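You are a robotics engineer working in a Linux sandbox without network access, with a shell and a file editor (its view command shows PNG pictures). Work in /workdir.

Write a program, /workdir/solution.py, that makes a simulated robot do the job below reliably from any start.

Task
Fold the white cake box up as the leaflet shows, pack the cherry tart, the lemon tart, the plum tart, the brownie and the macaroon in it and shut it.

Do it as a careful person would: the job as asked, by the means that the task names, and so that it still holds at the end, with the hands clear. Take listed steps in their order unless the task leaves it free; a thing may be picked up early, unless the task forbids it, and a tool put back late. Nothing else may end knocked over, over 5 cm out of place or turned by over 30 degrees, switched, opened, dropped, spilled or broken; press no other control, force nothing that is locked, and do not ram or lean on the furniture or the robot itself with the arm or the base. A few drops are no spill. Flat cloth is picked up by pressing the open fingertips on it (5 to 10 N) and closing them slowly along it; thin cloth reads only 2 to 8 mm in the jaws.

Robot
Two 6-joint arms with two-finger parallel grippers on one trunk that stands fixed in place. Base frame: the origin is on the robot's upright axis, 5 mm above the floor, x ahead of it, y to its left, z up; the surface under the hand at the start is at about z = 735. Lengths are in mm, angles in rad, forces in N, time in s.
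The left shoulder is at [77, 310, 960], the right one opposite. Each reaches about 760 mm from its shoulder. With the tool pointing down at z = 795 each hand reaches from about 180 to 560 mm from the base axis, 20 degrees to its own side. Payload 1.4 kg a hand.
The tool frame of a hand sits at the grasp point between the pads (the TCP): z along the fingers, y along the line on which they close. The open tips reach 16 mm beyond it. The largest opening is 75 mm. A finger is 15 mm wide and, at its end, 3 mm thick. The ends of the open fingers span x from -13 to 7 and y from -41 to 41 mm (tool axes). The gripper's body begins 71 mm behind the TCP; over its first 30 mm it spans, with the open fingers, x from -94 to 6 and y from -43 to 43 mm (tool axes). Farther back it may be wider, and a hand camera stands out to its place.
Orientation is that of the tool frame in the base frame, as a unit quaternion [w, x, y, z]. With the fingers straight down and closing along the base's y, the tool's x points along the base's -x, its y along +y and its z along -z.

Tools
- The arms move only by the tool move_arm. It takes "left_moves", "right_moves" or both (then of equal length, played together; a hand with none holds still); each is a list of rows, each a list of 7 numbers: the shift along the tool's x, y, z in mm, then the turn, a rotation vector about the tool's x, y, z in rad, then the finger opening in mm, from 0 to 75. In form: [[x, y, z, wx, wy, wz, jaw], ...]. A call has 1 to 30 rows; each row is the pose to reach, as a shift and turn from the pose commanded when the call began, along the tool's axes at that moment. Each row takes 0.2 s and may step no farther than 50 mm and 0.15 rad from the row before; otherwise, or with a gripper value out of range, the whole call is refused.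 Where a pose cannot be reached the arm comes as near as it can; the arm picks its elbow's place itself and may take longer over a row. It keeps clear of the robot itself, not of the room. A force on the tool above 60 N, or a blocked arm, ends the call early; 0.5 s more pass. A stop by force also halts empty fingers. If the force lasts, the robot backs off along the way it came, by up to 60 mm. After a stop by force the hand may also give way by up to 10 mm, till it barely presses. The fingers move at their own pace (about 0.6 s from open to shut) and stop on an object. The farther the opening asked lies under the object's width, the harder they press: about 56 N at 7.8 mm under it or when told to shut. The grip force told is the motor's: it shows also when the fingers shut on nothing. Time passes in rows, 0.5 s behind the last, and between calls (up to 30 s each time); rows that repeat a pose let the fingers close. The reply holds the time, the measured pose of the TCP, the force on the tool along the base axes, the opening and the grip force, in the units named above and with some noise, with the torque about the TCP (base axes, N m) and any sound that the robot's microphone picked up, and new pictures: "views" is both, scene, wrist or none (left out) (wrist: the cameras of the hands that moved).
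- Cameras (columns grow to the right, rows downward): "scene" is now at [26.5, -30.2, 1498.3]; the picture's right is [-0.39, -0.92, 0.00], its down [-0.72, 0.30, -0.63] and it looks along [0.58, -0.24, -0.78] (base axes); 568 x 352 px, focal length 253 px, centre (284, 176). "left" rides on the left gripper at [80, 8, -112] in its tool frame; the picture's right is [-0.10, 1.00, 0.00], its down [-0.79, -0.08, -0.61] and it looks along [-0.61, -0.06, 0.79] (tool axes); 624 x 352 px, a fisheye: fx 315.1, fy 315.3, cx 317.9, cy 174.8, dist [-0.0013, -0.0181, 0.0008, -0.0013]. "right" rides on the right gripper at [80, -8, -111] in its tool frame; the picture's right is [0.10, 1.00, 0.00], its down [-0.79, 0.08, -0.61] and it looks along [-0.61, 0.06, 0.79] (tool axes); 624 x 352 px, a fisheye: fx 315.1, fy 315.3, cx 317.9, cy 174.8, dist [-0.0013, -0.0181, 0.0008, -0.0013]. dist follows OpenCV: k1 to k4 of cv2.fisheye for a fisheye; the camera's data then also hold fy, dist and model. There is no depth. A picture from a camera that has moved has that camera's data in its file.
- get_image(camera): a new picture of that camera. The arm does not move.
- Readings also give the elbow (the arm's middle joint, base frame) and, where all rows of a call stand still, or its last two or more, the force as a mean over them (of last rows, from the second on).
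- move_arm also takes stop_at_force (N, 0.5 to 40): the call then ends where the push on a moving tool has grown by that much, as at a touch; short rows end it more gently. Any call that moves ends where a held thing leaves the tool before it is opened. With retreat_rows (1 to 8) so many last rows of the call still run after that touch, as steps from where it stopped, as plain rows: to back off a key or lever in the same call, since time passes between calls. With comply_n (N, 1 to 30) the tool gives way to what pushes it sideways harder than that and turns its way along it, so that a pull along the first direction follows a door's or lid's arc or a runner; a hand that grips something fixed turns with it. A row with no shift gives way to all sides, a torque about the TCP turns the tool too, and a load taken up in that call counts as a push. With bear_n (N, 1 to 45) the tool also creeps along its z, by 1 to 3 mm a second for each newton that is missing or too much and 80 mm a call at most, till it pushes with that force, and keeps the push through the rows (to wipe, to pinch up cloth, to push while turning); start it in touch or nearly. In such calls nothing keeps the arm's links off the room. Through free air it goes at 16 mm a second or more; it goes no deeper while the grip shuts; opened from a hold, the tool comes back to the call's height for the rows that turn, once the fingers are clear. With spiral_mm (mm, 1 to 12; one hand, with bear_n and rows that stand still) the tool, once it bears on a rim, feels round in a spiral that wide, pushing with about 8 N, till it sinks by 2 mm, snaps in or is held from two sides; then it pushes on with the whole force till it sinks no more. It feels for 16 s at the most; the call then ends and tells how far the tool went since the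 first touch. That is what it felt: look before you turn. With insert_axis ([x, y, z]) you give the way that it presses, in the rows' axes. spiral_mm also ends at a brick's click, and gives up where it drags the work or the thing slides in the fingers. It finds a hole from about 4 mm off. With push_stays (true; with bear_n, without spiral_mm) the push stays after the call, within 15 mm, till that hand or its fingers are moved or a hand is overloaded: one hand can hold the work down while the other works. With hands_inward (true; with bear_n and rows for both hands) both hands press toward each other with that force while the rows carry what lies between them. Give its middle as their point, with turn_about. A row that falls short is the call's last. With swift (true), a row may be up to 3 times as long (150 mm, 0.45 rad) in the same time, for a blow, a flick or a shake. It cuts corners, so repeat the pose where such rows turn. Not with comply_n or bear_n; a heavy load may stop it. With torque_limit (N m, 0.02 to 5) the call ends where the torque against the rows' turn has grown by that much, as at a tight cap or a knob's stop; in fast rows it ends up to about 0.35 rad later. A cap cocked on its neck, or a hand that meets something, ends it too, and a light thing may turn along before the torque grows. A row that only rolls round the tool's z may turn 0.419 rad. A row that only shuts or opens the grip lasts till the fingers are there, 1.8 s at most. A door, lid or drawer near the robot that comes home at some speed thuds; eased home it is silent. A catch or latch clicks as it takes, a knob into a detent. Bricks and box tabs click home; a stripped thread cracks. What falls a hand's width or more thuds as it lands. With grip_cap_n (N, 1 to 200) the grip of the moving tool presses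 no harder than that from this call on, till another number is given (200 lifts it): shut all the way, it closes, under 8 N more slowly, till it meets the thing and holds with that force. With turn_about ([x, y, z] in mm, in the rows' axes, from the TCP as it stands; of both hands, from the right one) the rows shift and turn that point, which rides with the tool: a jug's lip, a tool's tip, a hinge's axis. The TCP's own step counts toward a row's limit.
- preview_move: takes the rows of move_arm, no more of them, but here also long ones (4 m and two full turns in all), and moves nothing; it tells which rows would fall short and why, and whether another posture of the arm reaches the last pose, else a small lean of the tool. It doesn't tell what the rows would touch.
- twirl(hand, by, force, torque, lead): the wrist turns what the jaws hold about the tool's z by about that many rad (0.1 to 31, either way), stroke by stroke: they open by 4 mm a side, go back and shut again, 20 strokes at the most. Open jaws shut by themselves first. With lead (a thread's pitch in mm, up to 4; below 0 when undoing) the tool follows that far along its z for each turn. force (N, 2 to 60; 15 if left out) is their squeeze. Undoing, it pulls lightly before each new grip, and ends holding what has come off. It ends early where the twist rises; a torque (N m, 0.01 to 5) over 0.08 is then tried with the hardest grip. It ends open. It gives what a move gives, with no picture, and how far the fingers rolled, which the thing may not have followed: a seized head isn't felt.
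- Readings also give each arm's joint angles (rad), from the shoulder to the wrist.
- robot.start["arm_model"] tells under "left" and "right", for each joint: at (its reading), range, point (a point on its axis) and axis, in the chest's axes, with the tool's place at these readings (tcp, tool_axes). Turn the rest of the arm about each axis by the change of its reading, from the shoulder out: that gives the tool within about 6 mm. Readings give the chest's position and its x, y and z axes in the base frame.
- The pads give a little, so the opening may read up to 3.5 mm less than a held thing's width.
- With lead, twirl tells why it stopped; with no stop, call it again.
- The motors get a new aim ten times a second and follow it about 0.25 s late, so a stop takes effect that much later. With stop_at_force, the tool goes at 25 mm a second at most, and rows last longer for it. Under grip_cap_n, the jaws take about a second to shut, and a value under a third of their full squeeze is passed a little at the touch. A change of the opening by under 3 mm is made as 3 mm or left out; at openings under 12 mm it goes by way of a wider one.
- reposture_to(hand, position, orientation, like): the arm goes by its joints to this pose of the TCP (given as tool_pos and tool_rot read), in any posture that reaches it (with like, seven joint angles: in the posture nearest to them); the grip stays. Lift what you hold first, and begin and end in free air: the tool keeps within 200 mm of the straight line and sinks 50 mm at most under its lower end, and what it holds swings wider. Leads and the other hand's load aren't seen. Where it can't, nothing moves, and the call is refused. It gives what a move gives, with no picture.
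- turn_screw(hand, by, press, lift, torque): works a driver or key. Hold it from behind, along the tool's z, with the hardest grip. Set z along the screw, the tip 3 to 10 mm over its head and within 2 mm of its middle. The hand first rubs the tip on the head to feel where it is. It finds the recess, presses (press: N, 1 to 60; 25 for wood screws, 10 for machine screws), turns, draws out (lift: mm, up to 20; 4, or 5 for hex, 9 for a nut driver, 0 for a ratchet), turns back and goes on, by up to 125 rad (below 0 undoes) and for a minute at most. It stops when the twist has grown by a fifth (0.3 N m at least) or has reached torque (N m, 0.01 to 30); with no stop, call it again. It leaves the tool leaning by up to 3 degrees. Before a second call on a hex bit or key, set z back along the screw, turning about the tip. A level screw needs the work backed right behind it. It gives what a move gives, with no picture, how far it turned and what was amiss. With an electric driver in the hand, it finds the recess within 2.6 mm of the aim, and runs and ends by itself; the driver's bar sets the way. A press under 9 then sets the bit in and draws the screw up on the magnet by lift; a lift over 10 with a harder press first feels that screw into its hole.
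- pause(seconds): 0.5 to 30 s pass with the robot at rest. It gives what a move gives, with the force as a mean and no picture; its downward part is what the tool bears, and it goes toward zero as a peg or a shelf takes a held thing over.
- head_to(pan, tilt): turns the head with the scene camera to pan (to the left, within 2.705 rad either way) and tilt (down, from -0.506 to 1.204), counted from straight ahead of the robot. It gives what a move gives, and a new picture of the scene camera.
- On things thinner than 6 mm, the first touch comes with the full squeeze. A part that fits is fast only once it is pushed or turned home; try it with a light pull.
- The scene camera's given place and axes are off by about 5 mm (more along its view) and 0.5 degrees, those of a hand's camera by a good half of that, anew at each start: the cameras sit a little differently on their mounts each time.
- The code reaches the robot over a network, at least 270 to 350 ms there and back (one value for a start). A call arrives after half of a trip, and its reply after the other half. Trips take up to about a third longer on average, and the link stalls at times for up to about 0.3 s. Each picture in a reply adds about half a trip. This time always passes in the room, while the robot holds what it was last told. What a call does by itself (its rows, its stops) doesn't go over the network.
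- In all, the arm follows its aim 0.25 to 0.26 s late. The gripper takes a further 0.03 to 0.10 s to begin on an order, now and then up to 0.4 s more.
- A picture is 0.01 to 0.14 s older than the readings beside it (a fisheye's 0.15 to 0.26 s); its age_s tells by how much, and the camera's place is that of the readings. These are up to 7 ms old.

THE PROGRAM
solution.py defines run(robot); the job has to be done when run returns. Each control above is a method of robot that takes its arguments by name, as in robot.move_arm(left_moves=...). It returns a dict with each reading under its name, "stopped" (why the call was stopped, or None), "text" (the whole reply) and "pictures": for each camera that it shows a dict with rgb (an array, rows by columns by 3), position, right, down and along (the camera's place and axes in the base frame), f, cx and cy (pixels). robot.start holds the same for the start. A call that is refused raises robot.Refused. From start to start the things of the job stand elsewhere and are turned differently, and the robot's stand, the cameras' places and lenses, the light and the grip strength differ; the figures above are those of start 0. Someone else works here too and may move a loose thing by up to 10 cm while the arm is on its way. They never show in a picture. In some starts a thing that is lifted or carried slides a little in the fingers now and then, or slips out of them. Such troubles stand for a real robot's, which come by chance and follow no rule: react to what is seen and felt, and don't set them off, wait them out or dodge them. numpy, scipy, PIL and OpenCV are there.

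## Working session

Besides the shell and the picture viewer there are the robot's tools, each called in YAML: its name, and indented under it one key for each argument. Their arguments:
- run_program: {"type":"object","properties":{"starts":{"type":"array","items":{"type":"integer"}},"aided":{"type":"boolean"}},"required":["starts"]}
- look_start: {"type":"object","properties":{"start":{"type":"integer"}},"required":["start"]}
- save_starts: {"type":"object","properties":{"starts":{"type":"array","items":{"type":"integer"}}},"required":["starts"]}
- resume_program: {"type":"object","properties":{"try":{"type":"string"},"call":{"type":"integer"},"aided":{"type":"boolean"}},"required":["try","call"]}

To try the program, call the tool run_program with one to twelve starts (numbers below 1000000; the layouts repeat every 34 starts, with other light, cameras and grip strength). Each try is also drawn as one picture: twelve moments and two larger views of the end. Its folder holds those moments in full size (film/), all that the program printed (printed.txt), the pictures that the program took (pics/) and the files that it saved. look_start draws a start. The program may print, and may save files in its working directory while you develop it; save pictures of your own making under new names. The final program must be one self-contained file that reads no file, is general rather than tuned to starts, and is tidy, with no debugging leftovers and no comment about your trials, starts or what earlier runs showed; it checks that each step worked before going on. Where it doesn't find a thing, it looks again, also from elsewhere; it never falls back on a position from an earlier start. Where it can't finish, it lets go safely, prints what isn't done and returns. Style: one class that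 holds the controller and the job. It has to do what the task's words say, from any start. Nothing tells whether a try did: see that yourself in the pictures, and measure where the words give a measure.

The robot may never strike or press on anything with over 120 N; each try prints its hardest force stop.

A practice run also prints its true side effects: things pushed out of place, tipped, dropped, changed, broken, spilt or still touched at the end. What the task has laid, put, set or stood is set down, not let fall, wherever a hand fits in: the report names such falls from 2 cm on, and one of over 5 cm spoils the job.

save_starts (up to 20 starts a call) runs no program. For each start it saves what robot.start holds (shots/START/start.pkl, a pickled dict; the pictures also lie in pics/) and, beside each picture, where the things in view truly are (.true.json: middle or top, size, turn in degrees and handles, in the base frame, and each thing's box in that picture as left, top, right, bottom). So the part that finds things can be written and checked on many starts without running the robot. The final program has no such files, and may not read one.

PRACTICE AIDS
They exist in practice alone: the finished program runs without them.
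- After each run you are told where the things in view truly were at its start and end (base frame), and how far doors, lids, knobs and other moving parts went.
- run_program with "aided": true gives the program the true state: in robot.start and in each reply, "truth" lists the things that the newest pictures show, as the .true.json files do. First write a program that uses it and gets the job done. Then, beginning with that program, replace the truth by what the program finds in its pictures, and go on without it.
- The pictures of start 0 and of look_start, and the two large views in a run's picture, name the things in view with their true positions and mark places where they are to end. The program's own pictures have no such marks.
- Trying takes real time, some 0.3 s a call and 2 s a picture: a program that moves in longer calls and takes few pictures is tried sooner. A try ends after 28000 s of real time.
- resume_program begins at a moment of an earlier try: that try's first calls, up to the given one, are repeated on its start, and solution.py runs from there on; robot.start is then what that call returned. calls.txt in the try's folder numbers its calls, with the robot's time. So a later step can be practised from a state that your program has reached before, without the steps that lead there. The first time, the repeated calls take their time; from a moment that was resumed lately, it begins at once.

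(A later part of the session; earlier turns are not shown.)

```bash
cd /workdir && cp dev/exp.py dev/exp_click.py && cat > dev/exp.py <<'E'
def E(a): return np.array([np.cos(np.radians(a)),np.sin(np.radians(a))])
def pushway(s,st,b,l,d,tilt,jaw=0,f=0,off=0):
    C=s.crease('back',st.along); p=[0,1.5]+41*E(b)+d*E(b+l)+(1.5+off)*E(b+l-90)
    w=s.astride(C,st,-p[0]-2.5,tilt,float(jaw),p[1]-CARD); F=C[:3,:3]@[0,*(f*E(b+l+90))]
    return w._replace(push=np.r_[F,np.cross(apply(C,[0,*p])-w.pose[:3,3],F)])
def pinchway(s,flip,b,l,fl,jaw,back=0):
    M=panel(s,'flap',back=b,lid=l,flap=fl)@pose(np.array([[-flip,0,0],[0,0,-flip],[0,-1,0.]]).T,[0,290.5+13+back,1.5])@pose(p=-TIP)
    return Way(M,float(jaw))
def exp(s):
    Dev.quiet=True; sync(s); h='right'
    for name in('wingL','wingR'): fold(s,name,158,78)
    st=choose(s,'flap',135,(h,)); fold(s,'flap',135,60,st); print('creased',s.ncall)
    if FAKE(s): s.truth['flap']={'now':70}
    R=axes(s,0,(20,-15)); hold(s,'left',(20,-35),R,20); print('held',s.ncall)
    def go(tag,*ways,**k):
        r=s.move(**{h:list(ways)},speed=k.pop('speed',80),hold=k.pop('hold',2),views='both',**k); print(s.ncall,tag,'off',s.box()[:3,:3].T@gap(s.goal[h].pose,s.tool(h))[:3],angs(s,('back','lid','flap','wingL','wingR','bearL','bearR','sideL')),s.tbox())
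    f=s.angle('flap'); p=partial(pinchway,s,st.flip)
    s.travel(h,p(0,0,f,30,45).pose,30)
    go('pinch',p(0,0,f,30),p(0,0,f,0),hold=4,grip=15)
    go('lift',*[p(b,0,f-b*.15,0) for b in np.linspace(0,36,7)])
    go('lift',*[p(b,0,f-b*.15,0) for b in np.linspace(36,70,7)])
    go('open',p(70,0,f-10,50),p(70,0,f-10,50),p(70,0,f-10,50,50),grip=200,hold=4)
E
dev/mk.sh dev/exp.py runs/036_start5 107 && python3 dev/fake.py 5 | tail -25 | cut -c1-150
```

```text
wingL choice (24, 0.0, Stance(hand='right', flip=-1, along=0, pitch=0))
107-113 wingL plan 158 was None w 15.230498701787717 g 0.0 -> 89 box[418, -166, 752] y-159 t0
wingR choice (28, 5.25, Stance(hand='right', flip=-1, along=25, pitch=12))
113-119 wingR plan 158 was None w 15.230498701787692 g 0.0 -> 89 box[418, -166, 752] y-159 t0
flap choice (60, 1.25, Stance(hand='right', flip=-1, along=25, pitch=0))
119-123 flap plan 74 was None w 54.03439985983564 g 0.0 -> 37 box[418, -166, 752] y-159 t0
123-125 flap plan 135 was None w 25.890600146571636 g 0.0 -> 75 box[418, -166, 752] y-159 t0
creased 125
held 127
Traceback (most recent call last):
  File "/workdir/solution.py", line 858, in run
    try: exp(s)
         ~~~^^^
  File "/workdir/solution.py", line 937, in exp
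    s.travel(h,p(0,0,f,30,45).pose,30)
    ~~~~~~~~^^^^^^^^^^^^^^^^^^^^^^^^^^
  File "/workdir/solution.py", line 426, in travel
    return self.move(**{hand: self.route(hand, target, jaw)}, **options)
                              ~~~~~~~~~~^^^^^^^^^^^^^^^^^^^
  File "/workdir/solution.py", line 421, in route
    raise Trouble(f'there is no clear way for the {hand} hand')
solution.Trouble: there is no clear way for the right hand
== start 5 time 488
```

```bash
cd /workdir && ls dev runs | head -100 && wc -l dev/*.py && cat dev/p0_head.py
```

```text
dev:
an1.py
an2.py
an3.py
an4.py
an5.py
base0.py
cam.py
dbg.py
earsim.py
exp.py
exp_click.py
exp_roll.py
exp_stroke.py
exp_stroke2.py
fake.py
kin.py
lib.py
lp.py
mk.sh
mont.py
old_p1.txt
ortho.py
p0_head.py
p1_arm.py
p2_see.py
p3_fold.py
reach.py
vis.py

runs:
003_start2
004_start2
005_start2
006_start2
007_start2
008_start20
009_start20
010_start20
011_start20
012_start20
013_start20
014_start20
015_start20
016_start20
017_start13
017_start2
017_start20
018_start20
019_start20
020_start20
021_start29
021_start5
022_start18
023_start20
024_start5
025_start5
026_start5
027_start5
028_start5
029_start5
030_start5
031_start5
032_start5
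033_start5
034_start5
035_start5
036_start5
    19 dev/an1.py
    31 dev/an2.py
    38 dev/an3.py
    29 dev/an4.py
    33 dev/an5.py
    67 dev/base0.py
    17 dev/cam.py
   124 dev/dbg.py
    37 dev/earsim.py
    22 dev/exp.py
    15 dev/exp_click.py
    34 dev/exp_roll.py
    36 dev/exp_stroke.py
    27 dev/exp_stroke2.py
    33 dev/fake.py
    49 dev/kin.py
   919 dev/lib.py
    15 dev/lp.py
    13 dev/mont.py
    18 dev/ortho.py
   190 dev/p0_head.py
   254 dev/p1_arm.py
   219 dev/p2_see.py
   132 dev/p3_fold.py
    16 dev/reach.py
   143 dev/vis.py
  2530 total
"""Folds the cake box as its leaflet shows, packs the five pastries in it and shuts it.

Lengths are in mm and poses are 4x4 matrices. The box frame has its origin on the table under the
middle of the box's floor, u towards the box's right side, v towards its back and z up.
"""
from collections import namedtuple
from functools import partial

import cv2
import numpy as np
from scipy.spatial import ConvexHull
from scipy.spatial.distance import cdist
from scipy.spatial.transform import Rotation

HANDS = ('left', 'right')
OTHER = {'left': 'right', 'right': 'left'}
UP = np.array([0., 0., 1.])


def rotation(vector):
    return cv2.Rodrigues(np.asarray(vector, float))[0]


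def rotvec(matrix):
    return Rotation.from_matrix(matrix).as_rotvec()


def unit(v):
    v = np.asarray(v, float)
    return v / (np.linalg.norm(v, axis=-1, keepdims=True) + 1e-12)


def about(axis, degrees):
    return rotation(unit(axis) * np.radians(degrees))


def pose(R=np.eye(3), p=(0, 0, 0)):
    M = np.eye(4)
    M[:3, :3], M[:3, 3] = R, p
    return M


def inverse(M):
    return pose(M[:3, :3].T, -M[:3, :3].T @ M[:3, 3])


def apply(M, points):
    return np.asarray(points, float) @ M[:3, :3].T + M[:3, 3]


def nudged(M, twist):
    """The pose shifted by twist[:3] and turned on the spot by twist[3:]."""
    return pose(rotation(twist[3:]) @ M[:3, :3], M[:3, 3] + twist[:3])


def gap(A, B):
    """The twist that nudges pose A into pose B."""
    return np.r_[B[:3, 3] - A[:3, 3], rotvec(B[:3, :3] @ A[:3, :3].T)]


def inside(polygon, points):
    a = np.asarray(polygon, float)
    b = np.roll(a, -1, 0)
    x, y = points[:, 0, None], points[:, 1, None]
    cross = (b[:, 0] - a[:, 0]) * (y - a[:, 1]) / (b[:, 1] - a[:, 1] + 1e-12) + a[:, 0]
    return (((a[:, 1] > y) != (b[:, 1] > y)) & (x < cross)).sum(1) % 2 == 1


def project(picture, points):
    """Pixels of points that are given in the camera's own frame."""
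    x, y, z = points[..., 0], points[..., 1], points[..., 2]
    if picture.get('model') == 'fisheye':
        r = np.hypot(x, y) + 1e-9
        angle = np.arctan2(r, z)
        scale = angle * np.polyval([*picture['dist'][::-1], 1], np.minimum(angle, 1.4) ** 2) / r
    else:
        scale = 1 / np.maximum(z, 1.)
    return np.stack([picture['cx'] + picture['f'] * scale * x,
                     picture['cy'] + picture.get('fy', picture['f']) * scale * y], -1)


def rays(picture, pixels):
    """Unit rays through pixels, in the camera's own frame."""
    pixels = np.asarray(pixels, float)
    x = (pixels[..., 0] - picture['cx']) / picture['f']
    y = (pixels[..., 1] - picture['cy']) / picture.get('fy', picture['f'])
    if picture.get('model') != 'fisheye':
        return unit(np.stack([x, y, np.ones_like(x)], -1))
    angle = r = np.hypot(x, y) + 1e-9
    for _ in range(6):
        angle = r / np.polyval([*picture['dist'][::-1], 1], angle ** 2)
    return np.stack([np.sin(angle) * x / r, np.sin(angle) * y / r, np.cos(angle)], -1)


def sample(image, pixels):
    pixels = np.asarray(pixels, np.float32)
    return cv2.remap(image, pixels[..., 0], pixels[..., 1], cv2.INTER_LINEAR, borderMode=cv2.BORDER_REPLICATE)


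def corners(low, high):
    return np.array([[x, y, z] for x in (low[0], high[0]) for y in (low[1], high[1]) for z in (low[2], high[2])], float)


def filled(vertices):
    """Points along the edges of a convex body."""
    pairs = np.unique(np.sort(ConvexHull(vertices).simplices[:, [[0, 1], [1, 2], [2, 0]]].reshape(-1, 2)), axis=0)
    return np.unique(np.vstack([np.linspace(a, b, int(np.linalg.norm(b - a) / 18) + 2) for a, b in vertices[pairs]]), axis=0)


def blank_panels():
    """name: (parent, point on the crease, direction away from the crease, outline), on the flat blank."""
    def both(half):
        return half + [(-u, v) for u, v in half[::-1]]

    panels = {
        'floor': (None, None, None, both([(96.5, -86.5), (96.5, 86.5)])),
        'front': ('floor', (0, -86.5), (0, -1), both([(97.7, -127.7), (97.7, -86.5)])),
        'top': ('front', (0, -127.7), (0, -1), both([(93.7, -134.5), (93.7, -127.7)])),
        'inner': ('top', (0, -134.5), (0, -1), both([(37.5, -173.4), (37.5, -176.1), (72, -176.1), (72, -173.4),
                                                     (91.7, -173.4), (93, -134.5)])),
        'back': ('floor', (0, 86.5), (0, 1), both([(96.5, 86.5), (96.5, 127.5)])),
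        'lid': ('back', (0, 127.5), (0, 1), both([(92.3, 127.5), (92.3, 290.5)])),
        'flap': ('lid', (0, 290.5), (0, 1), both([(86.2, 290.5), (75.2, 323.5)]))}
    for name, s in (('R', 1), ('L', -1)):
        def mirrored(points):
            return [(s * u, v) for u, v in points][::s]

        panels['side' + name] = ('floor', (s * 96.5, 0), (s, 0), mirrored(
            [(96.5, -83.2), (137.5, -83.2), (137.5, 83.2), (96.5, 83.2)]))
        panels['fear' + name] = ('side' + name, (s * 117, -83.2), (0, -1), mirrored(
            [(99.8, -135.3), (124.3, -135.3), (135.4, -117.5), (135.4, -83.2), (99.8, -83.2)]))
        panels['bear' + name] = ('side' + name, (s * 117, 83.2), (0, 1), mirrored(
            [(99.5, 83.2), (135.4, 83.2), (135.4, 112.7), (124.3, 130.8), (99.5, 130.8)]))
        panels['wing' + name] = ('lid', (s * 92.3, 209), (s, 0), mirrored(
            [(92.3, 132), (102, 135.8), (111, 145.2), (118.3, 155.8), (124.8, 170), (124.8, 271), (92.3, 284)]))
    return panels


CARD = 3.
PANELS = blank_panels()
NAMES = list(PANELS)
LENGTH = {name: ((np.array(outline) - point) @ away).max() for name, (_, point, away, outline) in PANELS.items() if point}
LENGTH['inner'] = 39.
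SLOTS = [[(s * 36.5, -77.6), (s * 72.8, -77.6), (s * 72.8, -81.4), (s * 36.5, -81.4)][::s] for s in (1, -1)]

# The right arm at zero angles, from the chest; the left one is its mirror image.
AXIS_POINTS = np.array([[60, -300, 0], [80, -300, 0], [80, -300, 264], [20, -300, 509], [20, -300, 583],
                        [20, -300, 583]], float)
AXES = np.array([[0, 0, 1], [0, 1, 0], [0, 1, 0], [0, 1, 0], [1, 0, 0], [0, 1, 0]], float)
TOOL = pose(about([1, 0, 0], -90), [64, -133.7, 583])
MIRROR = {'right': np.eye(4), 'left': np.diag([1., -1, 1, 1])}
SPAN = np.array([[-2.58, -1.53, .3, -1.535, .04, -2.055], [3.01, 2.05, 3.05, 1.535, 3.1, 2.055]])
STIFFNESS = np.array([68, 68, 68, 8.5, 8.5, 8.5]) * 1000
JOINT_LAG = np.array([.005, .011, .010, .008, .008, .008])

# In the tool frame: one finger with the jaws shut, the rest of the hand, and the end of the fingers.
FINGER = np.array([[6.5, 0, 16], [6.5, 2.5, 16], [-5.5, 0, 16], [-5.5, 2.5, 16], [7, 0, -66], [7, 25, -66],
                   [7, 25, -50], [7, 8, -12], [-56, 0, -36], [-56, 20, -40], [-94, 0, -55], [-94, 25, -55]], float)
BODY = [corners((-94, -45, -100), (7, 45, -62)), corners((-78, -34, -190), (-10, 34, -100)),
        corners((-10, -22, -126), (95, 22, -98))]
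FILLED = [filled(part) for part in [FINGER] + BODY]
TIP = np.array([.5, 0, 16])

# A waypoint: true pose, jaw opening, the push to exert there (force and moment) and speed in mm a second.
Way = namedtuple('Way', 'pose jaw push speed', defaults=(None, np.zeros(6), None))

# How a hand stands to a crease: which way round, where along it, and how far it leans to its camera's side.
Stance = namedtuple('Stance', 'hand flip along pitch')

# A stroke presses this hard (N) and rolls this far. A crease keeps the share SET of what it was bent beyond
# FLEX, and counts as flat below FLAT (degrees).
PRESS, TILT, SET, FLEX, FLAT = 24., 32., .62, 14., 8.

# The two sweeps that turn an ear in: where an upright finger braces, how far that place moves inward for each
# degree that the finger leans to the side wall, and the headings and openings of the jaws.
EAR_SWEEPS = [((69, 57), .3, [(26, 75.), (54, 67), (73, 53), (93, 32)]),
              ((68, 33), .58, [(52, 75.), (70, 68), (83, 54), (88, 36), (89, 16)])]

# Layout of the filter's state: the box's pose, each arm's joint offsets and remaining pose error,
# the scene camera's pose error and the angles of the creases (degrees).
BOX = slice(0, 6)
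OFFSETS = {'left': slice(6, 12), 'right': slice(18, 24)}
SLACK = {'left': slice(12, 18), 'right': slice(24, 30), 'scene': slice(30, 36)}
CREASE = {name: 35 + i for i, name in enumerate(NAMES) if i}
SLACK_SD = np.array([1.5, 1.5, 1.5, .006, .006, .006])


class Trouble(Exception):
    """A step that could not be done."""
```

```bash
cd /workdir && cat dev/p1_arm.py
```

```text
class CakeBoxPacker:
    def __init__(self, robot):
        self.robot = robot
        self.reading = dict(robot.start)
        self.chest = np.array([0, 0, robot.start['chest position'][2]])
        self.mount = {hand: np.zeros(3) for hand in HANDS}
        self.x = np.zeros(35 + len(NAMES))
        offsets = [.015, .025, .025, .035, .035, .05]
        self.P = np.diag(np.r_[[300, 300, 12, .001, .001, 2], offsets, SLACK_SD, offsets, SLACK_SD,
                               [5, 5, 7, .009, .009, .009], [.01] * (len(NAMES) - 1)] ** 2)
        self.x[2] = 742.
        self.aim, self.goal = {}, {}
        for hand in HANDS:
            self.aim[hand], self.goal[hand] = self.joints(hand), Way(self.tool(hand), 75.)
        self.rims = self.rim_points()
        self.skin = self.skin_points()
        self.hulls = [ConvexHull(part).equations for part in [FINGER] + BODY]
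        self.scenery = {}

    # ------------------------------------------------------------------ kinematics

    def forward(self, hand, q):
        """The tool's pose at these joint angles, the Jacobian, and a point on each joint's axis."""
        R, t = np.eye(3), self.chest
        points, axes = np.empty((6, 3)), np.empty((6, 3))
        for i in range(6):
            points[i], axes[i] = R @ AXIS_POINTS[i] + t, R @ AXES[i]
            R = R @ rotation(AXES[i] * q[i])
            t = points[i] - R @ AXIS_POINTS[i]
        mirror = MIRROR[hand]
        tool = mirror @ pose(R, t) @ TOOL @ mirror
        points, axes = apply(mirror, points), apply(mirror, axes) * mirror[1, 1]
        return tool, np.vstack([np.cross(axes, tool[:3, 3] - points).T, axes.T]), points

    def solve(self, hand, target, leeway=0.):
        """The joint readings that truly put the tool at the target; None if there are none."""
        M = MIRROR[hand] @ nudged(target, -self.x[SLACK[hand]]) @ MIRROR[hand] @ inverse(TOOL)
        wrist = apply(M, AXIS_POINTS[5]) - self.chest - AXIS_POINTS[0]
        swing = np.arctan2(wrist[1], wrist[0])
        R = rotation(-swing * UP) @ M[:3, :3]
        pitch, bend, roll = np.arctan2(R[0, 1], R[2, 1]), np.arccos(np.clip(R[1, 1], -1, 1)), np.arctan2(R[1, 0], -R[1, 2])
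        pitch = (pitch + np.pi / 2) % (2 * np.pi) - np.pi / 2
        out, up = np.hypot(*wrist[:2]) - 20 - 74 * np.sin(pitch), wrist[2] - 74 * np.cos(pitch)
        upper, fore, kink = 264., np.hypot(60, 245), np.arctan2(60, 245)
        cosine = (out ** 2 + up ** 2 - upper ** 2 - fore ** 2) / (2 * upper * fore)
        if abs(cosine) > 1:
            return None
        elbow = np.arccos(cosine)
        shoulder = np.arctan2(out, up) - np.arctan2(fore * np.sin(elbow), upper + fore * cosine)
        q = np.array([swing, shoulder, elbow + kink, pitch - shoulder - elbow - kink, bend, roll]) - self.x[OFFSETS[hand]]
        return q if np.all((q > SPAN[0] - leeway) & (q < SPAN[1] + leeway)) else None

    def joints(self, hand):
        return np.delete(self.reading[hand + '_joint angles'], 2)

    def read_tool(self, hand):
        return pose(self.forward(hand, self.joints(hand))[0][:3, :3], self.reading[hand + '_tool_pos'])

    def tool(self, hand, x=None):
        """Where the tool truly is, as far as the filter knows."""
        x = self.x if x is None else x
        q = self.joints(hand)
        bent = gap(self.forward(hand, q)[0], self.forward(hand, q + x[OFFSETS[hand]])[0])
        return nudged(nudged(self.read_tool(hand), bent), x[SLACK[hand]])

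    # ------------------------------------------------------------------ motion

    def call(self, name, **arguments):
        before = {hand: self.read_tool(hand) for hand in HANDS}
        reply = getattr(self.robot, name)(**arguments)
        self.reading.update(reply)
        for hand in HANDS:
            moved = gap(before[hand], self.read_tool(hand))
            keep = np.exp(-np.linalg.norm(moved[:3]) / 200 - np.linalg.norm(moved[3:]))
            part = SLACK[hand]
            self.x[part] *= keep
            self.P[part] *= keep
            self.P[:, part] *= keep
            self.P[part, part] += np.diag((1 - keep ** 2) * SLACK_SD ** 2)
        return reply

    def rows(self, hand, ways, speed):
        """Waypoints cut into steps of one row each."""
        rows, here = [], self.goal[hand]
        for way in ways:
            way = way._replace(jaw=here.jaw if way.jaw is None else way.jaw)
            twist, stride = gap(here.pose, way.pose), .2 * (way.speed or speed)
            count = int(np.ceil(max(np.linalg.norm(twist[:3]) / min(stride, 40), np.abs(way.push - here.push)[:3].max() / 8,
                                    np.linalg.norm(twist[3:]) / min(.12, stride / 120), 1)))
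            rows += [Way(nudged(here.pose, twist * share), way.jaw, here.push + (way.push - here.push) * share)
                     for share in np.arange(1, count + 1) / count]
            here = way
        return rows

    def sprung(self, hand, q, push):
        """The command under which the soft joints rest at q and exert the push."""
        return q + push @ self.forward(hand, q)[1] / STIFFNESS if push.any() else q

    def aims(self, hand, rows):
        """The joint angles to command for the rows, each joint led by its friction."""
        aims, at, lead = [], self.joints(hand), 0.
        for row in rows:
            q = self.solve(hand, row.pose, leeway=.1)
            if q is None:
                raise Trouble(f'the {hand} arm cannot reach a pose')
            want = np.clip((q - at) / .003, -1, 1)
            lead = np.where(np.abs(want) > .1, want, .6 * lead)
            at = np.clip(at, q + (lead - 1) * JOINT_LAG, q + (lead + 1) * JOINT_LAG)
            aims.append(self.sprung(hand, q, row.push) + lead * JOINT_LAG)
        return np.clip(aims, SPAN[0] + .004, SPAN[1] - .004)

    def move(self, speed=200., hold=0, views=None, grip=None, **ways):
        """Takes one or both hands through their waypoints, and holds the last for some rows."""
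        rows = {hand: self.rows(hand, way, speed) for hand, way in ways.items()}
        count = max(map(len, rows.values())) + hold
        rows = {hand: own + own[-1:] * (count - len(own)) for hand, own in rows.items()}
        aims = {hand: np.vstack([self.aim[hand], self.aims(hand, own)]) for hand, own in rows.items()}
        poses = {hand: [self.forward(hand, q)[0] for q in own] for hand, own in aims.items()}
        places = [0.]
        for k in range(count):
            size = np.max([np.linalg.norm(gap(own[k], own[k + 1]).reshape(2, 3), axis=1) / [48, .144] for own in poses.values()])
            places += list(np.linspace(k, k + 1, int(size) + 2)[1:])
        for first in range(1, len(places), 30):
            part = places[first:first + 30]
            arguments = {'views': views} if views and part[-1] == count else {}
            if grip:
                arguments['grip_cap_n'] = grip
            sent = {hand: np.transpose([np.interp(part, range(count + 1), own) for own in aims[hand].T]) for hand in rows}
            for hand in rows:
                back = inverse(self.forward(hand, self.aim[hand])[0])
                moves = [back @ self.forward(hand, q)[0] for q in sent[hand]]
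                arguments[hand + '_moves'] = [[*map(float, M[:3, 3]), *map(float, rotvec(M[:3, :3])),
                                               float(rows[hand][int(np.ceil(place)) - 1].jaw)] for M, place in zip(moves, part)]
            reply = self.call('move_arm', **arguments)
            for hand in rows:
                self.aim[hand], self.goal[hand] = sent[hand][-1], rows[hand][int(np.ceil(part[-1])) - 1]
            if reply['stopped'] or 'out of reach' in reply['text']:
                for hand in rows:
                    self.aim[hand], self.goal[hand] = self.joints(hand), Way(self.tool(hand), self.goal[hand].jaw)
                raise Trouble(f"a move ended early ({reply['stopped'] or 'out of reach'})")
        return reply

    # ------------------------------------------------------------------ keeping clear

    @staticmethod
    def skin_points():
        """Points all over the flat blank, for each panel."""
        skin = {}
        for name, (_, _, _, outline) in PANELS.items():
            low, high = np.min(outline, 0) + .5, np.max(outline, 0) - .5
            grid = np.stack(np.meshgrid(*(np.linspace(a, b, int((b - a) / 11) + 2) for a, b in zip(low, high))), -1)
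            grid = grid.reshape(-1, 2)[inside(outline, grid.reshape(-1, 2))]
            skin[name] = np.c_[grid, np.full(len(grid), CARD / 2)]
        return skin

    def box_points(self, x=None):
        box = self.box(x)
        return np.vstack([apply(box @ M, self.skin[name]) for name, M in self.panel_poses(x).items()])

    def arm_points(self, hand, way=None):
        """Points all over a hand and points along its arm's links: as they are now, or at a waypoint."""
        q = self.joints(hand) if way is None else self.solve(hand, way.pose, leeway=.1)
        tool, _, joints = self.forward(hand, q + self.x[OFFSETS[hand]])
        finger = FILLED[0] + [0, (way or self.goal[hand]).jaw / 2, 0]
        return (apply(tool, np.vstack([finger, finger * [1, -1, 1], *FILLED[1:]])),
                np.linspace(joints[1:4], joints[2:5], 6).reshape(-1, 3))

    def clearance(self, hand, way, points, other=None):
        """How far a hand and its arm stay from the points, the trunk and the other arm (at a waypoint, if given)."""
        q = self.solve(hand, way.pose, leeway=.1)
        if q is None:
            return -1000.
        other_parts, other_links = self.arm_points(OTHER[hand], other)
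        local = apply(inverse(way.pose), np.vstack([points, other_parts]))
        local = local[np.abs(local - [0, 0, -87]).max(1) < 170]
        finger = np.c_[local[:, 0], np.abs(local[:, 1]) - way.jaw / 2, local[:, 2]]
        room = [(own @ hull[:, :3].T + hull[:, 3]).max(1).min(initial=60)
                for own, hull in zip([finger] + [local] * len(BODY), self.hulls)]
        parts, links = self.arm_points(hand, way)
        high = points[points[:, 2] > links[:, 2].min() - 110]
        room += [cdist(links, high).min(initial=110) - 50, cdist(links, other_links).min() - 100,
                 cdist(links, other_parts).min() - 55, cdist(parts, other_links).min() - 55]
        parts = apply(self.forward(hand, self.sprung(hand, q, way.push))[0], np.vstack(self.hand_parts(way.jaw)))
        room.append(np.maximum(parts[:, 0] - 178, np.minimum(parts[:, 2] - self.chest[2] + 50, parts[:, 0] - 110)).min())
        return min(room)

    def ease(self, hand, way):
        """How far a waypoint lies inside the arm's reach, roughly in mm."""
        q = self.solve(hand, way.pose)
        if q is None:
            return -1000.
        both = np.array([q, self.sprung(hand, q, way.push)])
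        return 300 * (np.minimum(both - SPAN[0], SPAN[1] - both) - [.03, .03, .12, .03, .08, .03]).min()

    def room(self, hand, ways, points, other=None):
        """The least clearance and ease along some waypoints."""
        least = min(self.ease(hand, way) for way in ways)
        return least if least < 0 else min(least, *(self.clearance(hand, way, points, other) for way in ways))

    def obstacles(self, box=True):
        points = np.vstack([np.zeros((0, 3)), *self.scenery.values(), *([self.box_points()] if box else [])])
        return points[points[:, 2] > self.x[2] + 6]

    def lifted(self, hand, M, height):
        """The pose raised, and drawn in towards the shoulder as far as its reach needs."""
        inward = unit((apply(MIRROR[hand], AXIS_POINTS[0]) - M[:3, 3]) * [1, 1, 0])
        for shift in (0, 1, -1, 2, -2, 3, 4, 6):
            raised = pose(p=height * (UP + shift * inward / 8)) @ M
            if not height or self.ease(hand, Way(raised)) > 0:
                return raised
        return None

    def route(self, hand, target, jaw):
        """Waypoints up, across and down to the target that keep as clear of everything as can be."""
        here, points, routes = self.goal[hand], self.obstacles(), []
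        for level in self.x[2] + np.array([45, 90, 140, 200, 260, 320]):
            ends = [self.lifted(hand, M, max(0., level - M[2, 3])) for M in (here.pose, target)]
            a, b = (None if M is None else self.solve(hand, M, leeway=.1) for M in ends)
            if a is None or b is None:
                continue
            across = [Way(nudged(self.forward(hand, q + self.x[OFFSETS[hand]])[0], self.x[SLACK[hand]]), jaw)
                      for q in np.linspace(a, b, int(np.abs(b - a).max() / .08) + 2)]
            lowest = min(apply(way.pose, np.vstack(self.hand_parts(jaw)))[:, 2].min() for way in across) - self.x[2]
            room = min(lowest, *(self.clearance(hand, way, points) for way in across))
            routes.append((room, [Way(ends[0], here.jaw), *across[1:], Way(target, jaw, speed=120)]))
            if room > 18:
                break
        room, ways = max(routes, key=lambda route: route[0], default=(-1, None))
        if room < 0:
            raise Trouble(f'there is no clear way for the {hand} hand')
        return ways

    def travel(self, hand, target, jaw=None, **options):
        jaw = self.goal[hand].jaw if jaw is None else jaw
        return self.move(**{hand: self.route(hand, target, jaw)}, **options)

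    @staticmethod
    def downward(hand, point, roll=0., lean=0.):
        """Axes of a hand over a point: its camera turned by roll from the shoulder's side, its fingers leaning away."""
        out = unit((point - apply(MIRROR[hand], AXIS_POINTS[0])) * [1, 1, 0])
        across = np.cross(UP, out)
        return about(across, -lean) @ about(UP, roll) @ np.array([-out, across, -UP]).T

    def vantage(self, hand, point, distance, rolls=(0, 40, -40, 80, -80)):
        """A clear pose from which the hand's camera sees the point, just above the fingertips."""
        points = self.obstacles()
        for lean in (0, 15, -15, 30, 45):
            for roll in rolls:
                R = self.downward(hand, point, roll, lean)
                M = pose(R, point - R @ ([80, 0, -112] + distance * unit([-.45, 0, 1])))
                if self.room(hand, [Way(M, 75.)], points) > 12:
                    return M
        raise Trouble(f'the {hand} camera cannot be brought to look at a place')
```

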